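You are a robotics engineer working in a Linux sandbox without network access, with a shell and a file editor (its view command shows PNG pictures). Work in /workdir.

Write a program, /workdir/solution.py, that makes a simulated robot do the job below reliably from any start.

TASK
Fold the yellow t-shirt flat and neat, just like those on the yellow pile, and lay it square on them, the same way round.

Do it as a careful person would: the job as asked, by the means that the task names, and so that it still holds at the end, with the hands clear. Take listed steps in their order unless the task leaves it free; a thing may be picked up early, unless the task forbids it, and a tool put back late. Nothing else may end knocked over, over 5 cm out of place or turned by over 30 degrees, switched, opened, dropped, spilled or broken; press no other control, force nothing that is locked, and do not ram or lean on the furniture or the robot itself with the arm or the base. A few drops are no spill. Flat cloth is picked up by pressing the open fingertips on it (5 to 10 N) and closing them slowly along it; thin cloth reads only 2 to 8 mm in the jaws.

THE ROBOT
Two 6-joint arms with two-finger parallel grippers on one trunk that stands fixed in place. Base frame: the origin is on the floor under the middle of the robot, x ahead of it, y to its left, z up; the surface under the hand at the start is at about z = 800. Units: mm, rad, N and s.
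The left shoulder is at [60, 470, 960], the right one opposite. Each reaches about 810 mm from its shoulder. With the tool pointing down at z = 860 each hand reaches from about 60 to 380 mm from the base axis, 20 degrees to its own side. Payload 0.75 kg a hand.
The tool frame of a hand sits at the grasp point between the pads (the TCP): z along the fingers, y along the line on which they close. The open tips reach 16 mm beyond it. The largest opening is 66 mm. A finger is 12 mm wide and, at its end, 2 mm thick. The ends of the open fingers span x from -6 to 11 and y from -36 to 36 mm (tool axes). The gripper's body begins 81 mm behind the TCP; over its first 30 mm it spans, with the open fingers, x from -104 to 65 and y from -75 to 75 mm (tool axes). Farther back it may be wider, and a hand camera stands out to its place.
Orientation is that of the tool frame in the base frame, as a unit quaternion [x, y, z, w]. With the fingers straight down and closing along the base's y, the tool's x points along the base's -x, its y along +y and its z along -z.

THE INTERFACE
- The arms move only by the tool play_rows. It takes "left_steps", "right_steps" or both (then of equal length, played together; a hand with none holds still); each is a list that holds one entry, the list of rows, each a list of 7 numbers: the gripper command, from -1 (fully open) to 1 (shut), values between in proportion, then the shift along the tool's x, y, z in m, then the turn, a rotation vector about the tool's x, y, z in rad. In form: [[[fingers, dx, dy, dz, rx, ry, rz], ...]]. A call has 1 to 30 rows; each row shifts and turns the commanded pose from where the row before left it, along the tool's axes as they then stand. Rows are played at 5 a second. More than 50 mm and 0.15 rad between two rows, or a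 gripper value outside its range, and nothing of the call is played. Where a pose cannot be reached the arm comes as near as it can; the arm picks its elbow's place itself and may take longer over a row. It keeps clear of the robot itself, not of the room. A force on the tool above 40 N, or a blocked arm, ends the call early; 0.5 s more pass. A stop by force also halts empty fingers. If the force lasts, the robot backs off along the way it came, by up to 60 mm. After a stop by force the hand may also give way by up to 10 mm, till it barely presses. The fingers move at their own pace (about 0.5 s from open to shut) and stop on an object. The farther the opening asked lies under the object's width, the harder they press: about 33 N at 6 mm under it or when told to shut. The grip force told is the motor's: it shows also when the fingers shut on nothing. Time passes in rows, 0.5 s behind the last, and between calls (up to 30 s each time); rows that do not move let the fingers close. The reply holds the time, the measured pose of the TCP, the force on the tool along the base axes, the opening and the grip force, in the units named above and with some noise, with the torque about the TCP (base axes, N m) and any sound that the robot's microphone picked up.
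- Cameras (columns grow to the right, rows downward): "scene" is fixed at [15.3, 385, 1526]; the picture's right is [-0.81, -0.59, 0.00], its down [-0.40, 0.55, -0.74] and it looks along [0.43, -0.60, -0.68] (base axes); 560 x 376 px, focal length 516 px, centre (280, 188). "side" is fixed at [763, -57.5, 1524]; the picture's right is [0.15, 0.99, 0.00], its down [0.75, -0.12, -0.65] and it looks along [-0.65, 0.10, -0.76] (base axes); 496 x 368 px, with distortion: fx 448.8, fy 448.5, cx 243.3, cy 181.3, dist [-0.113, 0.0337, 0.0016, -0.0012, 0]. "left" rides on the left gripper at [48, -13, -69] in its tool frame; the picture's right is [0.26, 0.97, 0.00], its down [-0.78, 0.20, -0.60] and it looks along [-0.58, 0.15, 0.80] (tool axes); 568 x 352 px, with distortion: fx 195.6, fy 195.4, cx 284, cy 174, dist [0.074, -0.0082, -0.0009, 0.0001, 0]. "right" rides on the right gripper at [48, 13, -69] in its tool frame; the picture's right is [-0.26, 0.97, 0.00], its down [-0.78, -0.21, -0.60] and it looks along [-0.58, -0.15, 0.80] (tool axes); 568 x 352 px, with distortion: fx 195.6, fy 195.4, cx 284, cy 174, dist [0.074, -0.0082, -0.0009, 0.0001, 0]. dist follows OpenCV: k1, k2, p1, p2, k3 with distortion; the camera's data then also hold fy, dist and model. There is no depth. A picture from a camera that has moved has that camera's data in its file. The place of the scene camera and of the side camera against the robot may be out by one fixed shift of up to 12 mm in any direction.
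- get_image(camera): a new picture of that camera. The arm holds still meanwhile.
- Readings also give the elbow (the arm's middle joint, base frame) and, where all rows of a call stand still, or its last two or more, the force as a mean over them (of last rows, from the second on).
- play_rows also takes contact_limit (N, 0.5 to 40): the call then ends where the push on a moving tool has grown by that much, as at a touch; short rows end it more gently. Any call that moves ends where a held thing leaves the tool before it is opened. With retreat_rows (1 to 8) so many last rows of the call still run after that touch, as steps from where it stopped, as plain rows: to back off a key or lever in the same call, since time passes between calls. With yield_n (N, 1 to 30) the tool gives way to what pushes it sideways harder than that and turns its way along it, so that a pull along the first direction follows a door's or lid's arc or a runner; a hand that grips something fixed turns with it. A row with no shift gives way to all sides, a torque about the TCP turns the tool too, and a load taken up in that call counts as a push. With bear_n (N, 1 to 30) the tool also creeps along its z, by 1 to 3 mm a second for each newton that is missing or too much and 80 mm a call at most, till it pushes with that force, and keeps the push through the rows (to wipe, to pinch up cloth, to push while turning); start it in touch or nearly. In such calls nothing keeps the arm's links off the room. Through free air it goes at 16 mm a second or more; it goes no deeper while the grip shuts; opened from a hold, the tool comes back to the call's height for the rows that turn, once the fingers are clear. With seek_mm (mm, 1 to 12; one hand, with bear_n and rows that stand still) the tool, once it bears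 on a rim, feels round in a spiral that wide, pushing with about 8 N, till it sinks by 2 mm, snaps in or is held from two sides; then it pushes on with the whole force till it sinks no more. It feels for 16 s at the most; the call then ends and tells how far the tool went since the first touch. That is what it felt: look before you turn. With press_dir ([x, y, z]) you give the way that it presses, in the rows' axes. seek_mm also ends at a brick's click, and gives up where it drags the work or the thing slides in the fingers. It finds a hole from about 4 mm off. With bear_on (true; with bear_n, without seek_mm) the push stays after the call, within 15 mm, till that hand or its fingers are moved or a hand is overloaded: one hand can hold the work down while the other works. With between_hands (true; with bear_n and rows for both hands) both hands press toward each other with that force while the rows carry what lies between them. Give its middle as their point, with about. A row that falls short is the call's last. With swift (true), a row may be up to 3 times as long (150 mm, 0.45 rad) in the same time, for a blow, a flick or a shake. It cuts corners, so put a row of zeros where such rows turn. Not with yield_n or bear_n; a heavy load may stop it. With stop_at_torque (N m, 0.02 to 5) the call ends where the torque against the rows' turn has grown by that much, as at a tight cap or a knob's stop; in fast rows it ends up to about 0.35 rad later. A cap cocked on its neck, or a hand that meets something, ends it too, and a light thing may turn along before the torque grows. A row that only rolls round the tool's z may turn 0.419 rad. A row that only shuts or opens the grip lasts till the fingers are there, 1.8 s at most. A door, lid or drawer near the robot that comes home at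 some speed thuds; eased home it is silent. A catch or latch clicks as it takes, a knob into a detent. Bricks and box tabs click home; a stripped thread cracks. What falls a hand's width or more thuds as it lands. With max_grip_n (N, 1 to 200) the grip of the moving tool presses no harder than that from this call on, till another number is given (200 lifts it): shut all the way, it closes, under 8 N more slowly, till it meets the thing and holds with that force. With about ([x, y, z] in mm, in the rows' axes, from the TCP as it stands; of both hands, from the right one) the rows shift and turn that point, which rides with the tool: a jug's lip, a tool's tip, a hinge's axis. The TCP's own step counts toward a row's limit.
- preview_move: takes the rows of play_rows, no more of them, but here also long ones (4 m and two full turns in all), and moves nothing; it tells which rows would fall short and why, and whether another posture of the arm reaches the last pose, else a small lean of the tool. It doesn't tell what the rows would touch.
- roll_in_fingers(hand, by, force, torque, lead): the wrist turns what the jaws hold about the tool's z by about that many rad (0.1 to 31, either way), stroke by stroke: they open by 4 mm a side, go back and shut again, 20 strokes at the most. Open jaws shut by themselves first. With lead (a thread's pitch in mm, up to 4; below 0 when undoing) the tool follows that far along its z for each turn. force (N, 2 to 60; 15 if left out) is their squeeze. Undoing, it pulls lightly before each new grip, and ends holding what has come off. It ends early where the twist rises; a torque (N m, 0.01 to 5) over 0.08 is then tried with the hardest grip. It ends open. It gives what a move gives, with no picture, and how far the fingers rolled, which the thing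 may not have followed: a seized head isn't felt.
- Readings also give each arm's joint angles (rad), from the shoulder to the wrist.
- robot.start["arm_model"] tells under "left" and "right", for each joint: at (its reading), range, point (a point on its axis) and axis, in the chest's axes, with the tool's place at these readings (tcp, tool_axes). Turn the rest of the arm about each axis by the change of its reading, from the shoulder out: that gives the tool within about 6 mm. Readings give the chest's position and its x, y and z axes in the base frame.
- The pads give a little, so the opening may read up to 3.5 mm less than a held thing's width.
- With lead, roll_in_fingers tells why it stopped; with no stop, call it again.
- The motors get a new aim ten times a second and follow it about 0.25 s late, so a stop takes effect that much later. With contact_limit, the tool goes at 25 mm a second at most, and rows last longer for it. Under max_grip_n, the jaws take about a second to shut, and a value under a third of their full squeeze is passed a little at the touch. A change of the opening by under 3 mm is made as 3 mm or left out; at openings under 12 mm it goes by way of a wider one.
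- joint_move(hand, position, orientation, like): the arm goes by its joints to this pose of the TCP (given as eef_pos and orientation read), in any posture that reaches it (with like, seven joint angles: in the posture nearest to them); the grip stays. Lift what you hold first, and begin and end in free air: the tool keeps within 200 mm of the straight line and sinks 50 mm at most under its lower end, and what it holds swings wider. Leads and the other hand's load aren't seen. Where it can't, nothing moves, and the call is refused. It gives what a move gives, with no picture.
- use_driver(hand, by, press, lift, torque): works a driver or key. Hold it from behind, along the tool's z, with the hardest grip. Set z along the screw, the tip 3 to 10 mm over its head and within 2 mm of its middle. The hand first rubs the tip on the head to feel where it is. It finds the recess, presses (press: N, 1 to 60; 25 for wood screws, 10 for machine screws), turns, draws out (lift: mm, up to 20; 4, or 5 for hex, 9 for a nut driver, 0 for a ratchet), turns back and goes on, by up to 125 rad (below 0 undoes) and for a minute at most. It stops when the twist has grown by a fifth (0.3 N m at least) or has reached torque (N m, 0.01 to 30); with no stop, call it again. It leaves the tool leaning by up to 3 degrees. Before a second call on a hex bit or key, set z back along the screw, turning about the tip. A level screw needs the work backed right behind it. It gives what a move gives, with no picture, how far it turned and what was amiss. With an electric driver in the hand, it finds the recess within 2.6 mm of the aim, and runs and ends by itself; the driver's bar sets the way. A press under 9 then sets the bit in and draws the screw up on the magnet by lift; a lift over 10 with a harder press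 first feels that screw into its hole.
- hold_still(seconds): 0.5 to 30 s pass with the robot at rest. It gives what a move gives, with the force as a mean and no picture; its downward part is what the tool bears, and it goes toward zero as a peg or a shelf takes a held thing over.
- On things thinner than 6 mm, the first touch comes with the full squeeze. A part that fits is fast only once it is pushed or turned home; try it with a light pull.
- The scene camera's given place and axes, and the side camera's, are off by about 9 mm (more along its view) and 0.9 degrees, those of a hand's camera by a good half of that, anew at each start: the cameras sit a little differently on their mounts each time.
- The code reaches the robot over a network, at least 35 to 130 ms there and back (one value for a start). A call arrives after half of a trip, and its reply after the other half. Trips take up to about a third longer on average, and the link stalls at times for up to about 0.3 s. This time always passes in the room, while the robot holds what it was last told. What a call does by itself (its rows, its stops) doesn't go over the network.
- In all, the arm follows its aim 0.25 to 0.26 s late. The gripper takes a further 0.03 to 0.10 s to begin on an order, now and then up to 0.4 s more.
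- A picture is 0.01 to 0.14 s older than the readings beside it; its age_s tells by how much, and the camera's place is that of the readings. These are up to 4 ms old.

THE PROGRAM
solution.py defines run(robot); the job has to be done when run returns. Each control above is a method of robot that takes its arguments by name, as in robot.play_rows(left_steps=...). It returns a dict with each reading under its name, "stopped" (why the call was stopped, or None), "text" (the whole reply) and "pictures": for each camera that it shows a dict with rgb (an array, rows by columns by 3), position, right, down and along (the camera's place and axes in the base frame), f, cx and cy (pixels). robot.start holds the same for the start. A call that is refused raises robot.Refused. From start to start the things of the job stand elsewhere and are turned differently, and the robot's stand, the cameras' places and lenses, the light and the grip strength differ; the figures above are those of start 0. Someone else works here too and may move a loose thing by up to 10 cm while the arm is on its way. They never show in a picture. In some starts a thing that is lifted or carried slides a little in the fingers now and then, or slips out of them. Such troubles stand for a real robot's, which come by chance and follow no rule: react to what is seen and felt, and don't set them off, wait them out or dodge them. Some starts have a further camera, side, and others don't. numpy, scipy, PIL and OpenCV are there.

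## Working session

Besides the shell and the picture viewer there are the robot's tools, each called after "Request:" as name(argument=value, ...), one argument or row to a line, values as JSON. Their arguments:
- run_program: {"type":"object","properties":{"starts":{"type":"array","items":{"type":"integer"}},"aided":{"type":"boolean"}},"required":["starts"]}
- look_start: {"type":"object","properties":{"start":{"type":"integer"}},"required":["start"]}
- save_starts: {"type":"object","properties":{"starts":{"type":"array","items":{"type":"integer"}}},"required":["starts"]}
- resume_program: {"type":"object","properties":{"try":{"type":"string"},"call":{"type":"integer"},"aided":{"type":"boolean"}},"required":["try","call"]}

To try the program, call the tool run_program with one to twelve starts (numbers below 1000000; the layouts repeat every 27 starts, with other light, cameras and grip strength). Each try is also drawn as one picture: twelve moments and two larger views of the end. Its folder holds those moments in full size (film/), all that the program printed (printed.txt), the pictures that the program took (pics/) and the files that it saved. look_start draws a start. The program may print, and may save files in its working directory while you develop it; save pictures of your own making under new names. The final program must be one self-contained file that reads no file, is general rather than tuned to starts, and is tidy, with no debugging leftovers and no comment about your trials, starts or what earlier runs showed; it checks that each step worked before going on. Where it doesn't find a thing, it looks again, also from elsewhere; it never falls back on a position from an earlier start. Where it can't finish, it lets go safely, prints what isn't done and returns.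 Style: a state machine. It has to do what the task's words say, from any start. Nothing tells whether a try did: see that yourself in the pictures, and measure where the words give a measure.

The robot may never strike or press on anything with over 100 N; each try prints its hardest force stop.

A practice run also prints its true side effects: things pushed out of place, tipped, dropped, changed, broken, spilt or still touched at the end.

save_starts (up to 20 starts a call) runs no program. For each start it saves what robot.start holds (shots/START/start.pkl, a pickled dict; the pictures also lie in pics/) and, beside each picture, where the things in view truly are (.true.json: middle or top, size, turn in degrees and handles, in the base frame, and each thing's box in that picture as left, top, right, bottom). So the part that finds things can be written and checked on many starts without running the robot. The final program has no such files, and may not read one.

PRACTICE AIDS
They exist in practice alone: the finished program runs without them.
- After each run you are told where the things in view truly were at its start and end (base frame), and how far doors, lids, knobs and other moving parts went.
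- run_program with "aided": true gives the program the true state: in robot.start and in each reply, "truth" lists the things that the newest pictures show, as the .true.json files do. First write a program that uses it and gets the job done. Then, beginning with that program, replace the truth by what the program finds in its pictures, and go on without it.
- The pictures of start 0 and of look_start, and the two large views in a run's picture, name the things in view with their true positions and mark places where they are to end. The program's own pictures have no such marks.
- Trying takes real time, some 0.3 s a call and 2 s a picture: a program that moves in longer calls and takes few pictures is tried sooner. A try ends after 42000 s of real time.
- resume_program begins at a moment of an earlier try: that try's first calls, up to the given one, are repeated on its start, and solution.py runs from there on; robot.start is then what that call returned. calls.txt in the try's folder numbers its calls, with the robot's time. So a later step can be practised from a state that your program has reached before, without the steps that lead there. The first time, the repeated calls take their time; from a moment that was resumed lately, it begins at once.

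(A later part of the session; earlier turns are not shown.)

View /workdir/view/a.png

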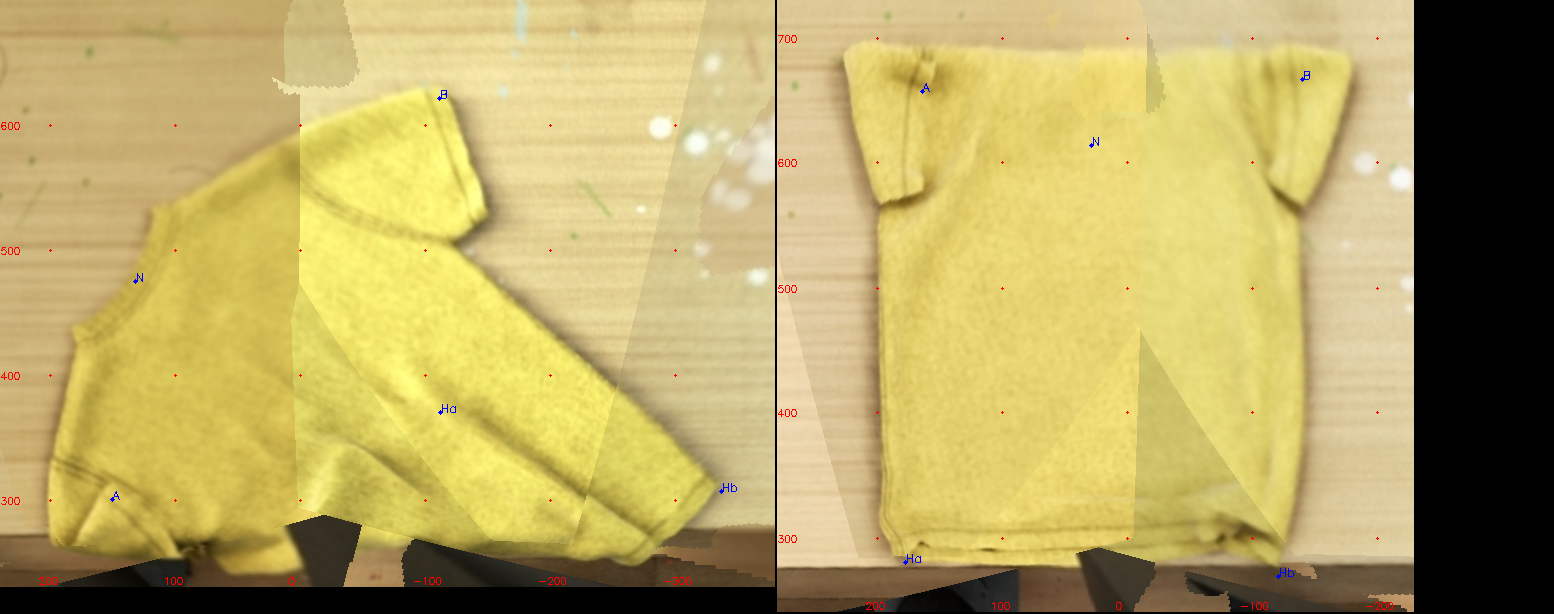

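View /workdir/view/b.png

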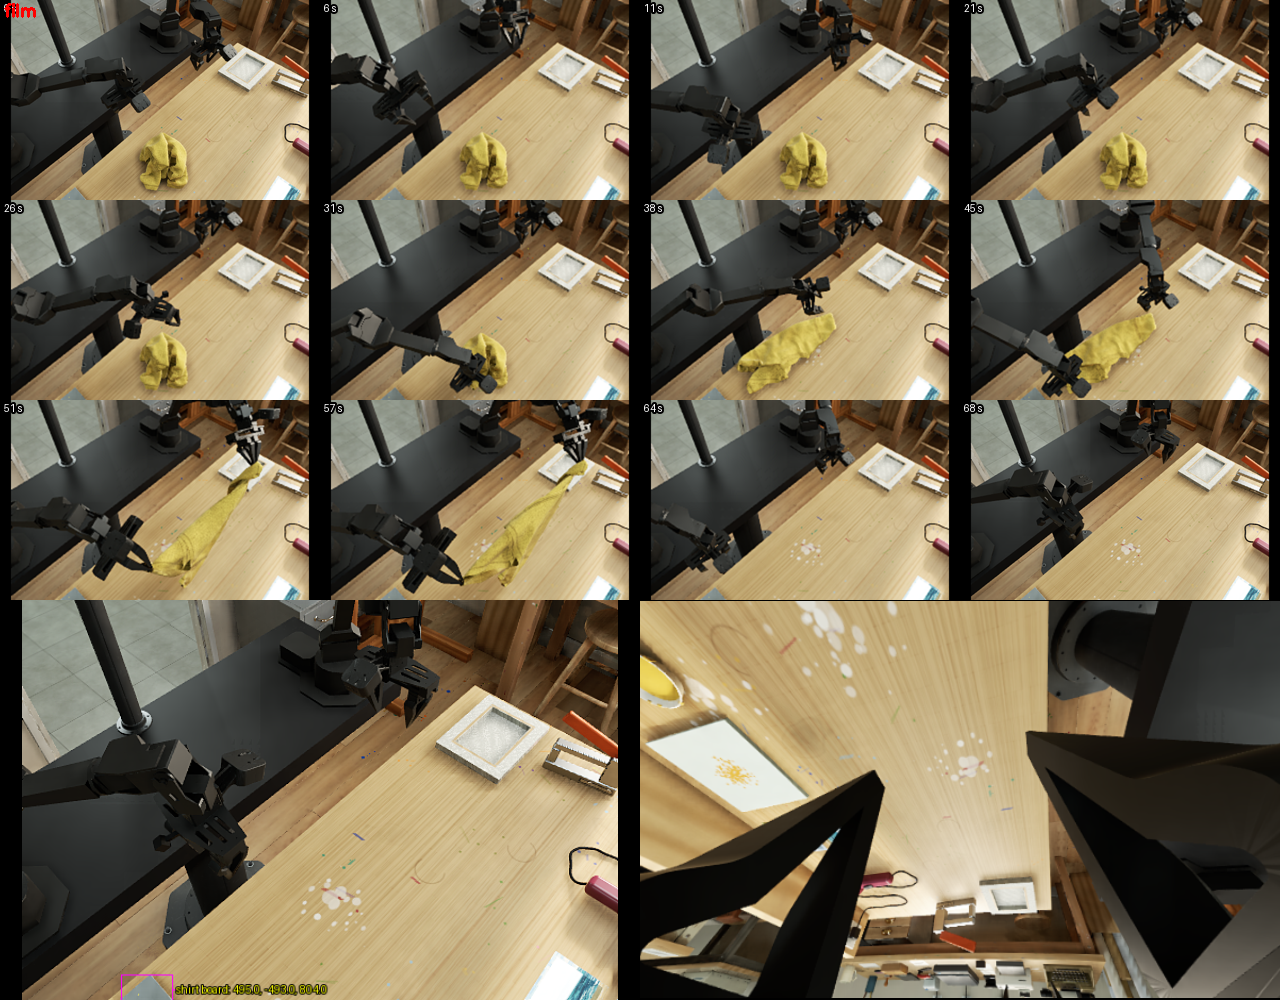

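```bash
cd /workdir && ls -la . src dev tools runs && wc -l src/*.py dev/*.py tools/*
```

```text
.:
total 88
drwxr-xr-x 11 agent agent  4096 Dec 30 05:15 .
drwxr-xr-x 22 root  root   4096 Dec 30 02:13 ..
drwxr-xr-x  2 agent agent  4096 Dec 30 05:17 __pycache__
drwxr-xr-x  2 agent agent  4096 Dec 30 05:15 dev
drwxr-xr-x  2 agent agent  4096 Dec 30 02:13 pics
drwxr-xr-x 28 agent agent  4096 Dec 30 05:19 runs
drwxr-xr-x 32 agent agent  4096 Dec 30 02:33 shots
-rw-r--r--  1 agent agent 38320 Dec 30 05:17 solution.py
drwxr-xr-x  2 agent agent  4096 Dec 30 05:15 src
drwxr-xr-x  3 agent agent  4096 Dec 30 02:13 start0
drwxr-xr-x  2 agent agent  4096 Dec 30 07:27 tools
drwxr-xr-x  2 agent agent  4096 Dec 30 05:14 view

dev:
total 1772
drwxr-xr-x  2 agent agent    4096 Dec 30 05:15 .
drwxr-xr-x 11 agent agent    4096 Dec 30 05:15 ..
-rw-r--r--  1 agent agent    1153 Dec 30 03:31 cam.py
-rw-r--r--  1 agent agent     944 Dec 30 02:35 e1.py
-rw-r--r--  1 agent agent     886 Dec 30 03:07 e2.py
-rw-r--r--  1 agent agent    2363 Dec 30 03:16 e3.py
-rw-r--r--  1 agent agent    3376 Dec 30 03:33 e4.py
-rw-r--r--  1 agent agent    3269 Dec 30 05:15 hooks.py
-rw-r--r--  1 agent agent     933 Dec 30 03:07 kin.py
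-rw-r--r--  1 agent agent    5983 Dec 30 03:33 lib0.py
-rw-r--r--  1 agent agent     499 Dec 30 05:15 r1.py
-rw-r--r--  1 agent agent 1764773 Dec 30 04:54 ref.pkl

runs:
total 112
drwxr-xr-x 28 agent agent 4096 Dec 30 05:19 .
drwxr-xr-x 11 agent agent 4096 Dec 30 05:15 ..
drwxr-xr-x  3 agent agent 4096 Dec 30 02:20 002_start1
drwxr-xr-x  4 agent agent 4096 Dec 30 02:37 004_start0
drwxr-xr-x  4 agent agent 4096 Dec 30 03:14 005_start0
drwxr-xr-x  4 agent agent 4096 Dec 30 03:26 006_start0
drwxr-xr-x  4 agent agent 4096 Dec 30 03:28 006_start21
drwxr-xr-x  4 agent agent 4096 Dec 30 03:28 006_start4
drwxr-xr-x  4 agent agent 4096 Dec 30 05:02 007_start0
drwxr-xr-x  4 agent agent 4096 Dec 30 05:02 007_start1
drwxr-xr-x  4 agent agent 4096 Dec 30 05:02 007_start11
drwxr-xr-x  4 agent agent 4096 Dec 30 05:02 007_start13
drwxr-xr-x  4 agent agent 4096 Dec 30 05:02 007_start14
drwxr-xr-x  4 agent agent 4096 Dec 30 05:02 007_start2
drwxr-xr-x  4 agent agent 4096 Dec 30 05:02 007_start4
drwxr-xr-x  4 agent agent 4096 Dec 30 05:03 007_start5
drwxr-xr-x  4 agent agent 4096 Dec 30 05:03 007_start6
drwxr-xr-x  4 agent agent 4096 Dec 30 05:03 007_start7
drwxr-xr-x  4 agent agent 4096 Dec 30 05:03 007_start8
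drwxr-xr-x  4 agent agent 4096 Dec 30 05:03 007_start9
drwxr-xr-x  4 agent agent 4096 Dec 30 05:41 008_start0
drwxr-xr-x  4 agent agent 4096 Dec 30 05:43 008_start1
drwxr-xr-x  4 agent agent 4096 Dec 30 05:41 008_start12
drwxr-xr-x  4 agent agent 4096 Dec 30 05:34 008_start19
drwxr-xr-x  4 agent agent 4096 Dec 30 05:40 008_start2
drwxr-xr-x  4 agent agent 4096 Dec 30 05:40 008_start3
drwxr-xr-x  4 agent agent 4096 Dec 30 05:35 008_start4
drwxr-xr-x  4 agent agent 4096 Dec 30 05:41 008_start7

src:
total 52
drwxr-xr-x  2 agent agent 4096 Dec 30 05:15 .
drwxr-xr-x 11 agent agent 4096 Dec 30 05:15 ..
-rw-r--r--  1 agent agent 4815 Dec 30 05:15 a_geom.py
-rw-r--r--  1 agent agent 7303 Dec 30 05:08 b_view.py
-rw-r--r--  1 agent agent 5354 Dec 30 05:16 c_sight.py
-rw-r--r--  1 agent agent 9553 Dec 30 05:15 d_arms.py
-rw-r--r--  1 agent agent 7527 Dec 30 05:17 e_job.py

tools:
total 76
drwxr-xr-x  2 agent agent 4096 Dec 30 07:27 .
drwxr-xr-x 11 agent agent 4096 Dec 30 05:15 ..
-rwxr-xr-x  1 agent agent  130 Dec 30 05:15 build.sh
-rw-r--r--  1 agent agent 1585 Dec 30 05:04 calsag.py
-rw-r--r--  1 agent agent 1228 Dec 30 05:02 caltest.py
-rw-r--r--  1 agent agent 2458 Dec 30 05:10 chain.py
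-rw-r--r--  1 agent agent 1633 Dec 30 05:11 chainopt.py
-rw-r--r--  1 agent agent 1127 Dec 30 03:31 common.py
-rw-r--r--  1 agent agent 1845 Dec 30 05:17 dry.py
-rw-r--r--  1 agent agent 2186 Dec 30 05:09 dv.py
-rw-r--r--  1 agent agent 3080 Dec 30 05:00 fitmodel.py
-rw-r--r--  1 agent agent  706 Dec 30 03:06 mont.py
-rw-r--r--  1 agent agent  910 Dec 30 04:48 orth.py
-rw-r--r--  1 agent agent 3194 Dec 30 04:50 reg.py
-rw-r--r--  1 agent agent 1013 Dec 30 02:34 sheet.py
-rw-r--r--  1 agent agent  396 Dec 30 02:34 sheet2.py
-rw-r--r--  1 agent agent 1223 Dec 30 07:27 st.py
-rw-r--r--  1 agent agent  869 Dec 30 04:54 truepose.py
-rw-r--r--  1 agent agent  511 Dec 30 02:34 truths.py
  121 src/a_geom.py
  139 src/b_view.py
  103 src/c_sight.py
  235 src/d_arms.py
  143 src/e_job.py
   19 dev/cam.py
   16 dev/e1.py
   13 dev/e2.py
   27 dev/e3.py
   44 dev/e4.py
   51 dev/hooks.py
   18 dev/kin.py
  107 dev/lib0.py
   10 dev/r1.py
    2 tools/build.sh
   21 tools/calsag.py
   22 tools/caltest.py
   35 tools/chain.py
   20 tools/chainopt.py
   18 tools/common.py
   27 tools/dry.py
   34 tools/dv.py
   55 tools/fitmodel.py
   12 tools/mont.py
   18 tools/orth.py
   48 tools/reg.py
   17 tools/sheet.py
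    9 tools/sheet2.py
   22 tools/st.py
   15 tools/truepose.py
   10 tools/truths.py
 1431 total
```

```bash
cd /workdir && cat src/a_geom.py src/b_view.py
```

```text
"""Fold the yellow t-shirt and lay it on the yellow pile.

Lengths are in mm, angles in degrees unless a name says otherwise; all places are in the base frame.
"""
from typing import NamedTuple

import cv2
import numpy as np
from scipy.optimize import least_squares
from scipy.spatial.transform import Rotation

TABLE = 800.0
HANDS = ('left', 'right')
SIDE = {'left': 1.0, 'right': -1.0}
SHOULDER = {'left': np.array([60.0, 470.0, 960.0]), 'right': np.array([60.0, -470.0, 960.0])}
UPPER_ARM, FOREARM, HAND, CRANK = 305.9, 300.0, 200.0, 0.196
JOINT_LOW = np.array([-3.0, -1.81, 0.35, -3.0, -1.8, -3.0])
JOINT_HIGH = np.array([3.0, 1.2, 3.05, 3.0, 2.17, 3.0])
UP = np.array([0.0, 0.0, 1.0])


# ---------------------------------------------------------------- geometry

def unit(v):
    return np.asarray(v, float) / max(np.linalg.norm(v), 1e-9)


def heading(v):
    return float(np.degrees(np.arctan2(v[1], v[0])))


def direction(angle):
    return np.array([np.cos(np.radians(angle)), np.sin(np.radians(angle))])


def wrap(angle, period=360.0):
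    return (angle + period / 2) % period - period / 2


def turn(vector):
    return Rotation.from_rotvec(np.radians(vector)).as_matrix()


def tool_axes(yaw, lean=0.0, toward=0.0):
    """Fingers down and closing along y, turned by yaw, then leaning their tips toward a heading."""
    x, y = direction(toward)
    return turn([y * lean, -x * lean, 0.0]) @ turn(UP * yaw) @ np.diag([-1.0, 1.0, -1.0])


def joint_angles(hand, place, axes):
    """Waist, shoulder, elbow, roll, pitch and turn (rad) for a tool pose; None if it is too far."""
    wrist = place - HAND * axes[:, 2] - SHOULDER[hand]
    waist, out = np.arctan2(wrist[1], wrist[0]), np.hypot(wrist[0], wrist[1])
    cosine = (wrist @ wrist - UPPER_ARM ** 2 - FOREARM ** 2) / (2 * UPPER_ARM * FOREARM)
    if abs(cosine) > 1:
        return None
    elbow = np.arccos(cosine)
    shoulder = np.arctan2(out, wrist[2]) - np.arctan2(FOREARM * np.sin(elbow), UPPER_ARM + FOREARM * cosine)
    m = Rotation.from_euler('ZY', [waist, shoulder + elbow]).as_matrix().T @ axes
    roll, pitch, spin = np.arctan2(m[1, 2], m[0, 2]), np.arccos(np.clip(m[2, 2], -1, 1)), np.arctan2(m[2, 1], -m[2, 0])
    if abs(roll) > np.pi / 2 + 0.6:
        roll, pitch, spin = roll - np.sign(roll) * np.pi, -pitch, spin - np.sign(spin) * np.pi
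    return np.array([waist, shoulder - CRANK, elbow + CRANK, roll, pitch, spin])


def joint_margin(hand, place, axes):
    q = joint_angles(hand, place, axes)
    return -1.0 if q is None else float(np.minimum(q - JOINT_LOW, JOINT_HIGH - q).min())


def joint_lines(hand, place, axes):
    """The direction of each joint's axis and a point on it."""
    q = joint_angles(hand, place, axes)
    if q is None:
        return np.zeros((6, 3)), np.zeros((6, 3))
    out = np.array([np.cos(q[0]), np.sin(q[0]), 0.0])
    across, base = np.cross(UP, out), SHOULDER[hand]
    elbow = base + UPPER_ARM * (out * np.sin(q[1] + CRANK) + UP * np.cos(q[1] + CRANK))
    fore = out * np.sin(q[1] + q[2]) + UP * np.cos(q[1] + q[2])
    wrist = elbow + FOREARM * fore
    pitch = Rotation.from_rotvec(fore * q[3]).apply(across)
    return np.array([UP, across, across, fore, pitch, axes[:, 2]]), np.array([base, base, elbow, wrist, wrist, wrist])


def displaced(lines, offsets, place):
    """Where joint offsets (degrees) carry a point of the hand, and how they turn the hand."""
    rotation = np.eye(3)
    for step, point in zip(turn(lines[0] * offsets[:, None])[::-1], lines[1][::-1]):
        place, rotation = point + step @ (place - point), step @ rotation
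    return place, rotation


class Grid:
    """A raster on a level plane: rows run from far to near, columns from left to right."""

    def __init__(self, near, far, right, left, step):
        self.origin, self.step = np.array([far, left], float), step
        self.shape = (int((far - near) / step), int((left - right) / step))
        self.places = self.place(np.stack(np.indices(self.shape)[::-1], -1))

    def place(self, pixel):
        return self.origin - np.asarray(pixel, float)[..., ::-1] * self.step

    def pixel(self, place):
        return ((self.origin - np.asarray(place, float)[..., :2]) / self.step)[..., ::-1]

    def read(self, image, place):
        u, v = np.moveaxis(np.rint(self.pixel(place)).astype(int), -1, 0)
        return image[np.clip(v, 0, self.shape[0] - 1), np.clip(u, 0, self.shape[1] - 1)]

    def fill(self, polygon):
        image = np.zeros(self.shape, np.uint8)
        return cv2.fillPoly(image, [np.rint(self.pixel(polygon) * 8).astype(np.int32)], 1, shift=3) > 0


def disc(radius):
    return cv2.getStructuringElement(cv2.MORPH_ELLIPSE, (2 * int(radius) + 1,) * 2)


def morph(mask, operation, radius):
    return cv2.morphologyEx(mask.astype(np.uint8), operation, disc(radius)) > 0


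# ---------------------------------------------------------------- cameras

class View:
    """A picture from a hand's camera, with the pose that the motors told for it."""

    def __init__(self, hand, picture, place, axes):
        self.hand, self.picture, self.tool = hand, picture, axes
        self.lines = joint_lines(hand, place, axes)
        self.told = np.array(picture['position'], float), np.column_stack([picture[k] for k in ('right', 'down', 'along')])
        self.position, self.axes = self.told
        self.rgb = np.asarray(picture['rgb'], np.float32)

    def pose(self, errors):
        """The camera's pose under six joint offsets and the turn and shift of its mount."""
        position, rotation = displaced(self.lines, errors[:6], self.told[0] + self.tool @ errors[9:])
        return position, rotation @ turn(self.tool @ errors[6:9]) @ self.told[1]

    def project(self, points):
        x, y, z = np.moveaxis((points - self.position) @ self.axes, -1, 0)
        x, y = x / np.maximum(z, 1e-3), y / np.maximum(z, 1e-3)
        seen = (z > 1) & (x * x + y * y < 3.2)
        r2 = np.minimum(x * x + y * y, 4.0)
        k1, k2, p1, p2, k3 = self.picture.get('dist', np.zeros(5))
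        k = 1 + r2 * (k1 + r2 * (k2 + r2 * k3))
        x, y = x * k + 2 * p1 * x * y + p2 * (r2 + 2 * x * x), y * k + p1 * (r2 + 2 * y * y) + 2 * p2 * x * y
        u = self.picture['cx'] + self.picture['f'] * x
        v = self.picture['cy'] + self.picture.get('fy', self.picture['f']) * y
        return u, v, seen & (u >= 1) & (u <= self.rgb.shape[1] - 2) & (v >= 1) & (v <= self.rgb.shape[0] - 2)

    def flatten(self, image, grid, height=TABLE):
        """The image as it falls on a level plane, and where it does."""
        u, v, seen = self.project(np.dstack([grid.places, np.full(grid.shape, height)]))
        u, v = (np.where(seen, w, -9).astype(np.float32) for w in (u, v))
        return cv2.remap(image.astype(np.float32), u, v, cv2.INTER_LINEAR), seen

    def rays(self, places, height=TABLE):
        return (np.column_stack([places, np.full(len(places), height)]) - self.position) @ self.axes


def landing(position, axes, rays, height=TABLE):
    rays = rays @ axes.T
    return position[:2] + rays[:, :2] * (height - position[2]) / rays[:, 2:]


class Calibration:
    """The offsets of each arm's joints and camera, found by making pictures of the bench agree."""

    SPREAD = np.array([1.0, 0.5, 0.5, 2.2, 1.8, 2.5, 0.35, 0.35, 0.35, 3.0, 3.0, 3.0])
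    GRID = Grid(250, 830, -800, 480, 2.5)
    PATCH = 13

    def __init__(self):
        self.errors = {hand: np.zeros(12) for hand in HANDS}

    def correct(self, view):
        view.position, view.axes = view.pose(self.errors[view.hand])
        return view

    def true_pose(self, hand, place, axes):
        place, rotation = displaced(joint_lines(hand, place, axes), self.errors[hand][:6], place)
        return place, rotation @ axes

    def motor_pose(self, hand, place, axes):
        place, rotation = displaced(joint_lines(hand, place, axes), -self.errors[hand][:6], place)
        return place, rotation @ axes

    def texture(self, view):
        """The bench's grain and marks seen from above, without cloth and fingers."""
        smooth = cv2.GaussianBlur(view.rgb, (0, 0), 1.5) + 2
        foreign = (smooth[..., 2] < 0.53 * smooth[..., 1]) | (smooth.max(-1) < 70)
        foreign = morph(morph(foreign, cv2.MORPH_OPEN, 3), cv2.MORPH_DILATE, 6)
        tone = np.log(view.rgb[..., 1] + 5) + np.log(view.rgb[..., 2] + 5)
        flat, seen = view.flatten(np.dstack([tone, foreign]), self.GRID)
        steep = np.linalg.norm(self.GRID.places - view.position[:2], axis=-1) < 1.7 * (view.position[2] - TABLE)
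        good = (seen & steep & (flat[..., 1] < 0.01)).astype(np.float32)
        fine, coarse = (cv2.GaussianBlur(flat[..., 0] * good, (0, 0), s) / (cv2.GaussianBlur(good, (0, 0), s) + 1e-6)
                        for s in (1.0, 5.0))
        image = (np.tanh((fine - coarse) / 0.15) * good).astype(np.float32)
        inner = cv2.erode(good, np.ones((self.PATCH + 6,) * 2), borderValue=0).astype(np.uint8)
        marks = cv2.goodFeaturesToTrack(image, 50, 0.01, 11, mask=inner, blockSize=9)
        return image, inner, np.zeros((0, 2), int) if marks is None else marks[:, 0].astype(int)

    def match(self, first, second, reach):
        """Rows of (pixel in the first, pixel in the second, sharpness along both axes)."""
        half, rows = self.PATCH, []
        source, target = np.pad(first[0], half), np.pad(second[0], half + reach)
        for u, v in first[2]:
            if not second[1][v, u]:
                continue
            score = cv2.matchTemplate(target[v:v + 2 * (half + reach) + 1, u:u + 2 * (half + reach) + 1],
                                      source[v:v + 2 * half + 1, u:u + 2 * half + 1], cv2.TM_CCOEFF_NORMED)
            _, best, _, (i, j) = cv2.minMaxLoc(score)
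            if best < 0.6 or min(i, j) == 0 or max(i, j) == 2 * reach:
                continue
            before, after = np.array([score[j, i - 1], score[j - 1, i]]), np.array([score[j, i + 1], score[j + 1, i]])
            bend = 2 * best - before - after + 1e-5
            found = np.array([u + i - reach, v + j - reach]) + (after - before) / (2 * bend)
            rows.append([u, v, *found, *np.sqrt(np.minimum(bend, 0.08) / (1.1 - best))])
        return np.array(rows).reshape(-1, 6)

    def solve(self, views):
        """Fits the offsets; returns how many marks agree afterwards."""
        agreed = 0
        for reach, scales in ((24, (15, 6, 3)), (10, (4, 2)), (4, (1.5,))):
            textures = [self.texture(self.correct(view)) for view in views]
            links = []
            for a, b in np.ndindex(len(views), len(views)):
                rows = self.match(textures[a], textures[b], reach) if a != b else []
                if len(rows):
                    links.append((a, b, views[a].rays(self.GRID.place(rows[:, :2])),
                                  views[b].rays(self.GRID.place(rows[:, 2:4])), rows[:, :3:-1]))
            if not links:
                return 0
            for scale in scales:
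                agreed = self.adjust(views, links, scale)
        for view in views:
            self.correct(view)
        return agreed

    def adjust(self, views, links, scale):
        spread = np.tile(self.SPREAD, 2)

        def gaps(x):
            poses = [view.pose(x.reshape(2, 12)[HANDS.index(view.hand)]) for view in views]
            return np.vstack([(landing(*poses[a], p) - landing(*poses[b], q)) * w for a, b, p, q, w in links])

        x = np.concatenate([self.errors[hand] for hand in HANDS])
        gap = gaps(x)
        slope = np.stack([(gaps(x + 0.01 * step) - gap) / 0.01 for step in np.eye(24)], -1)
        change = np.zeros(24)
        for _ in range(12):
            miss = np.linalg.norm(gap + slope @ change, axis=1)
            weight = 1 / (1 + (miss / scale) ** 2) / (3 * scale)
            change = np.linalg.lstsq(np.vstack([(slope * weight[:, None, None]).reshape(-1, 24), np.diag(1 / spread)]),
                                     np.concatenate([-(gap * weight[:, None]).ravel(), -x / spread]), rcond=None)[0]
        self.errors = dict(zip(HANDS, (x + change).reshape(2, 12)))
        return int((miss < 1.5).sum())
```

```bash
cd /workdir && cat src/c_sight.py src/d_arms.py
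```

```text
# ---------------------------------------------------------------- seeing cloth

class Sight:
    """What some views show together on a level plane: yellow cloth, green print and bare ground."""

    def __init__(self, views, grid, height=TABLE + 4):
        self.grid = grid
        total, share, greenness = (np.zeros(grid.shape, np.float32) for _ in range(3))
        self.bare = np.zeros(grid.shape, bool)
        for view in views:
            yellow, green, weight = self.classify(view, grid, height)
            total += weight
            share += weight * yellow
            greenness += weight * green
            self.bare |= (yellow < 0.15) & (weight > 0.1 * weight.max())
        self.seen = total > 0
        self.yellow = self.seen & (share > 0.5 * total) & ~self.bare
        self.green = greenness / (total + 1e-9)

    @staticmethod
    def classify(view, grid, height):
        """How yellow (0 to 1) and how green each cell looks, and how sharply the view sees it."""
        tone = np.log(cv2.GaussianBlur(view.rgb, (0, 0), 0.6) + 8)
        redness, warmth = tone[..., 0] - tone[..., 1], tone[..., 1] - tone[..., 2]
        light = cv2.GaussianBlur(view.rgb.max(-1), (0, 0), 1.0)
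        dark = light < 0.45 * np.percentile(light, 85)
        fingers = morph(morph(dark, cv2.MORPH_OPEN, 3), cv2.MORPH_DILATE, 4)
        flat, seen = view.flatten(np.dstack([warmth - 1.5 * redness, redness, fingers]), grid, height)
        seen &= flat[..., 2] < 0.01
        drop = view.position[2] - height
        distance = np.hypot(np.linalg.norm(grid.places - view.position[:2], axis=-1), drop)
        seen &= distance < 2.3 * drop
        if seen.sum() < 500:
            return np.zeros((3, *grid.shape), np.float32)
        index = flat[..., 0]
        wood = np.percentile(index[seen], 20)
        wood = np.median(index[seen & (index < wood + 0.12)])
        coloured = seen & (index > wood + 0.18)
        if coloured.sum() < 200:
            return np.zeros(grid.shape), np.zeros(grid.shape), seen * (drop / distance ** 2) ** 2
        cloth = np.percentile(index[coloured], 30)
        yellow = np.clip((index - wood) / (cloth - wood), 0, 1)
        return yellow, np.median(flat[..., 1][coloured]) - flat[..., 1], seen * (drop / distance ** 2) ** 2

    def patches(self, least=4000.0):
        """The patches of cloth larger than an area, the largest first."""
        mask = morph(morph(self.yellow, cv2.MORPH_CLOSE, 2), cv2.MORPH_OPEN, 2)
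        outlines, _ = cv2.findContours(mask.astype(np.uint8), cv2.RETR_EXTERNAL, cv2.CHAIN_APPROX_NONE)
        found = [Patch(self, self.grid.place(o[:, 0])) for o in outlines if cv2.contourArea(o) * self.grid.step ** 2 > least]
        return sorted(found, key=lambda patch: -patch.area)


class Patch:
    """The outline of a piece of cloth."""

    def __init__(self, sight, outline):
        self.sight, self.grid, self.outline = sight, sight.grid, outline
        self.mask = self.grid.fill(outline)
        self.points = self.grid.places[self.mask]
        self.area = len(self.points) * self.grid.step ** 2
        self.centre = self.points.mean(0)
        rim = morph(self.mask, cv2.MORPH_DILATE, 2) & ~self.mask
        self.hidden = float((~sight.seen[rim]).mean())

    def extreme(self, way, band=6.0, points=None):
        """The middle of the outline's farthest stretch along a direction."""
        points = self.outline if points is None else points
        reach = points @ way
        middle = points[reach > reach.max() - band].mean(0)
        return middle + way * (reach.max() - middle @ way)

    def flaps(self):
        """(end, outward direction, score) of the parts that stick out; those between two notches come first."""
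        ring = resampled(self.outline, 3.0)
        hull = cv2.convexHull(ring.astype(np.float32))
        depth = np.array([cv2.pointPolygonTest(hull, point, True) for point in ring.tolist()])
        around = np.arange(1, 34)
        found = []
        for i in np.flatnonzero(depth < 2.0):
            before, after = (i - around) % len(ring), (i + around) % len(ring)
            notches = np.array([before[np.argmax(depth[before] + around * 0.05)], after[np.argmax(depth[after] + around * 0.05)]])
            root, chord = ring[notches].mean(0), np.diff(ring[notches], axis=0)[0]
            way = unit([chord[1], -chord[0]])
            way *= np.sign(way @ (ring[i] - root) + 1e-9)
            part = ring[np.concatenate([before, after])]
            middle = part[np.argmin(np.abs((part - root) @ unit(chord)) + 1e3 * ((part - root) @ way < 0))]
            length = (middle - root) @ way
            found.append((middle, way, 3 * depth[notches].min() + 40 * length / (np.linalg.norm(chord) + 20)))
        flaps = []
        for flap in sorted(found, key=lambda flap: -flap[2]):
            if all(np.linalg.norm(flap[0] - other[0]) > 60 for other in flaps):
                flaps.append(flap)
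        return flaps


def resampled(outline, step):
    """A closed outline, smoothed a little, with evenly spaced points."""
    ring = sum(np.roll(outline, shift, 0) for shift in range(-2, 3)) / 5
    ring = np.vstack([ring, ring[:1]])
    run = np.concatenate([[0.0], np.cumsum(np.linalg.norm(np.diff(ring, axis=0), axis=1))])
    return np.column_stack([np.interp(np.arange(0, run[-1], step), run, column) for column in ring.T])


# ---------------------------------------------------------------- moving

OPEN, SHUT = 66.0, 0.0
FINGERTIP = 16.0
FAST, STEADY, SLOW = 480.0, 240.0, 130.0


class Trouble(Exception):
    """A step did not work."""


class Pose(NamedTuple):
    """Where the fingertips truly are, how the tool is turned and leans, and the opening."""
    x: float
    y: float
    z: float
    yaw: float = 0.0
    lean_x: float = 0.0
    lean_y: float = 0.0
    grip: float = OPEN

    @classmethod
    def of(cls, tcp, axes, grip):
        lean = unit(axes[:2, 2]) * np.degrees(np.arccos(np.clip(-axes[2, 2], -1, 1)))
        upright = turn([-lean[1], lean[0], 0.0]) @ axes
        return cls(*(tcp + FINGERTIP * axes[:, 2]), heading(-upright[:, 0]), *lean, grip)

    @property
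    def place(self):
        return np.array([self.x, self.y])

    @property
    def lean(self):
        return np.array([self.lean_x, self.lean_y])

    @property
    def frame(self):
        axes = tool_axes(self.yaw, np.linalg.norm(self.lean), heading(self.lean))
        return np.array(self[:3]) - FINGERTIP * axes[:, 2], axes

    def at(self, place, z, **changes):
        return self._replace(x=place[0], y=place[1], z=z, **changes)

    def moved(self, shift=(0.0, 0.0), rise=0.0, **changes):
        return self.at(self.place + shift, self.z + rise, **changes)

    def leaning(self, lean):
        return self._replace(lean_x=lean[0], lean_y=lean[1])


def outward(hand, place):
    return unit(np.asarray(place)[:2] - SHOULDER[hand][:2])


def reaches(hand, pose):
    return joint_margin(hand, *pose.frame) > 0.08


def within_reach(hand, pose):
    """The pose, leaning away from the shoulder as far as it has to."""
    for extra in np.arange(0.0, 112.0, 2.0):
        trial = pose.leaning(pose.lean + outward(hand, pose.place) * extra)
        if reaches(hand, trial):
            return trial
    raise Trouble(f'the {hand} hand cannot reach {np.round(pose[:3])}')


def placed(hand, x, y, z, yaw=0.0, lean=0.0, grip=OPEN):
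    return Pose(x, y, z, yaw, *(outward(hand, (x, y)) * lean), grip)


def mirrored(x, y, z, yaw=0.0, lean=0.0, grip=OPEN):
    """Poses for both hands; y and yaw are the left one's."""
    return {hand: placed(hand, x, SIDE[hand] * y, z, SIDE[hand] * yaw, lean, grip) for hand in HANDS}


class Arms:
    """Queues straight moves between poses and plays them as rows."""

    def __init__(self, robot):
        self.robot, self.reading = robot, dict(robot.start)
        self.calibration = Calibration()
        self.queue = []
        self.start_from_reading({hand: self.opening(hand) for hand in HANDS})

    def measured(self, hand):
        return (np.array(self.reading[hand + '_eef_pos'], float),
                Rotation.from_quat(self.reading[hand + '_orientation']).as_matrix())

    def actual(self, hand):
        return Pose.of(*self.calibration.true_pose(hand, *self.measured(hand)), self.opening(hand))

    def opening(self, hand):
        return float(self.reading[hand + '_opening'])

    def force(self, hand):
        return np.array(self.reading[hand + '_wrist_force'], float)

    def start_from_reading(self, grips):
        self.aim = {hand: self.measured(hand) for hand in HANDS}
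        self.goal = {}
        for hand in HANDS:
            pose = self.actual(hand)
            waist = heading(outward(hand, pose.place))
            self.goal[hand] = pose._replace(yaw=waist + wrap(pose.yaw - waist), grip=grips[hand])

    def to(self, poses, speed=STEADY, rows=1):
        start = self.goal
        end = {hand: within_reach(hand, poses[hand]) if hand in poses else start[hand] for hand in HANDS}
        for hand in poses:
            change = np.subtract(end[hand], start[hand])
            length = max(np.linalg.norm(change[:3]), 5.8 * np.linalg.norm(change[3:6]))
            rows = max(rows, int(np.ceil(5 * length / speed - 1e-6)))
        for share in np.arange(1, rows + 1) / rows:
            row = dict(start)
            for hand in poses:
                row[hand] = within_reach(hand, Pose(*(np.array(start[hand]) * (1 - share) + np.array(end[hand]) * share)))
            self.queue.append(row)
        self.goal = end
        return self

    def shift(self, hands, shift=(0.0, 0.0), rise=0.0, speed=STEADY, rows=1, **changes):
        return self.to({hand: self.goal[hand].moved(shift, rise, **changes) for hand in hands}, speed, rows)

    def wait(self, rows=1):
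        return self.to({}, rows=rows)

    def play(self):
        queue, self.queue = self.queue, []
        for first in range(0, len(queue), 28):
            self.play_rows(queue[first:first + 28])

    def play_rows(self, queue):
        steps, aim = {hand: [] for hand in HANDS}, dict(self.aim)
        for row in queue:
            for hand in HANDS:
                place, axes = aim[hand]
                new_place, new_axes = self.calibration.motor_pose(hand, *row[hand].frame)
                shift = axes.T @ (new_place - place) / 1000
                rotation = Rotation.from_matrix(axes.T @ new_axes).as_rotvec()
                shift *= min(1.0, 0.148 / (np.linalg.norm(shift) + 1e-9))
                rotation *= min(1.0, 0.44 / (np.linalg.norm(rotation) + 1e-9))
                steps[hand].append([float(np.clip(1 - 2 * row[hand].grip / OPEN, -1, 1)), *shift.tolist(), *rotation.tolist()])
                aim[hand] = place + axes @ shift * 1000, axes @ Rotation.from_rotvec(rotation).as_matrix()
        rows = np.array(steps['left'] + steps['right'])
        swift = np.linalg.norm(rows[:, 1:4], axis=1).max() > 0.0497 or np.linalg.norm(rows[:, 4:], axis=1).max() > 0.149
        try:
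            reply = self.robot.play_rows(left_steps=[steps['left']], right_steps=[steps['right']], swift=bool(swift))
        except self.robot.Refused as refusal:
            self.goal = {hand: Pose.of(*self.calibration.true_pose(hand, *self.aim[hand]), queue[0][hand].grip)
                         for hand in HANDS}
            raise Trouble(f'a move was refused: {refusal}')
        self.reading.update(reply)
        self.aim = aim
        behind = max(np.linalg.norm(self.measured(hand)[0] - aim[hand][0]) for hand in HANDS)
        if reply['stopped'] or behind > 55:
            self.start_from_reading({hand: SHUT if self.opening(hand) < 20 else self.opening(hand) for hand in HANDS})
            raise Trouble(reply['stopped'] or 'a move fell short')

    def view(self, hand):
        reply = self.robot.get_image(camera=hand)
        self.reading.update(reply)
        return self.calibration.correct(View(hand, reply['pictures'][hand], *self.measured(hand)))

    def views(self, poses):
        self.to(poses, FAST).wait().play()
        return [self.view(hand) for hand in poses]


# ---------------------------------------------------------------- handling cloth

class Grasp(NamedTuple):
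    """A place on the cloth's rim, the direction out of the cloth, and how the fingers take it."""
    rim: np.ndarray
    way: np.ndarray
    yaw_near: float = 0.0
    bite: float = 30.0
    clearance: float = 20.0
    floor: float = TABLE


def pinch_pose(hand, grasp):
    """Level fingertips either side of the rim, as upright and as square to it as the arm allows."""
    options = sorted((lean + 1.5 * abs(askew), lean, askew) for lean in range(0, 47, 3) for askew in range(-40, 41, 10))
    for _, lean, askew in options:
        way = direction(heading(grasp.way) + askew)
        middle = grasp.rim + way * (grasp.clearance - grasp.bite) / 2
        across = np.array([-way[1], way[0]])
        across *= 1.0 if across @ outward(hand, middle) > 0 else -1.0
        yaw = grasp.yaw_near + wrap(heading(way) - 90 - grasp.yaw_near, 180)
        for yaw in (yaw, yaw - 180 * np.sign(yaw)):
            pose = Pose(*middle, grasp.floor + 6 * np.sin(np.radians(lean)), yaw, *(across * lean), grasp.bite + grasp.clearance)
            if reaches(hand, pose.moved(rise=-PRESS)) and reaches(hand, pose.moved(rise=25.0)):
                return pose
    return None


PRESS = 11.0
HELD = 1.5


def pinch(arms, grasps, hover=50.0):
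    """Presses the open fingertips down across the rims and closes them slowly."""
    poses = {hand: pinch_pose(hand, grasp) for hand, grasp in grasps.items()}
    if None in poses.values():
        raise Trouble('the cloth is out of reach')
    arms.to({hand: pose.moved(rise=hover + 40) for hand, pose in poses.items()}, FAST)
    arms.to({hand: pose.moved(rise=hover) for hand, pose in poses.items()}).play()
    pressed = {hand: pose.moved(-outward(hand, pose.place) * 0.4 * PRESS, -PRESS) for hand, pose in poses.items()}
    closed = {hand: pose.moved(-grasps[hand].way * pose.grip / 5, grip=SHUT) for hand, pose in pressed.items()}
    try:
        arms.to(pressed, SLOW).wait().to(closed, rows=5).wait().play()
    except Trouble as trouble:
        if 'left the tool' not in str(trouble):
            raise
        arms.to(closed, rows=2).wait(2).play()
    arms.goal = {**arms.goal, **closed}
    check_hold(arms, grasps)
    return {hand: arms.actual(hand).place for hand in grasps}


def check_hold(arms, hands):
    for hand in hands:
        if arms.opening(hand) < HELD:
            raise Trouble(f'the {hand} hand holds no cloth')


def let_go(arms, away, opening=45.0):
    """Opens the hands and draws them up and off the cloth, each in its direction."""
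    arms.shift(away, rise=1.0, grip=opening).wait()
    arms.to({hand: arms.goal[hand].moved(way * 25, 35) for hand, way in away.items()}, SLOW + 60)
    arms.shift(away, rise=60.0, speed=FAST, grip=OPEN)
    return arms
```

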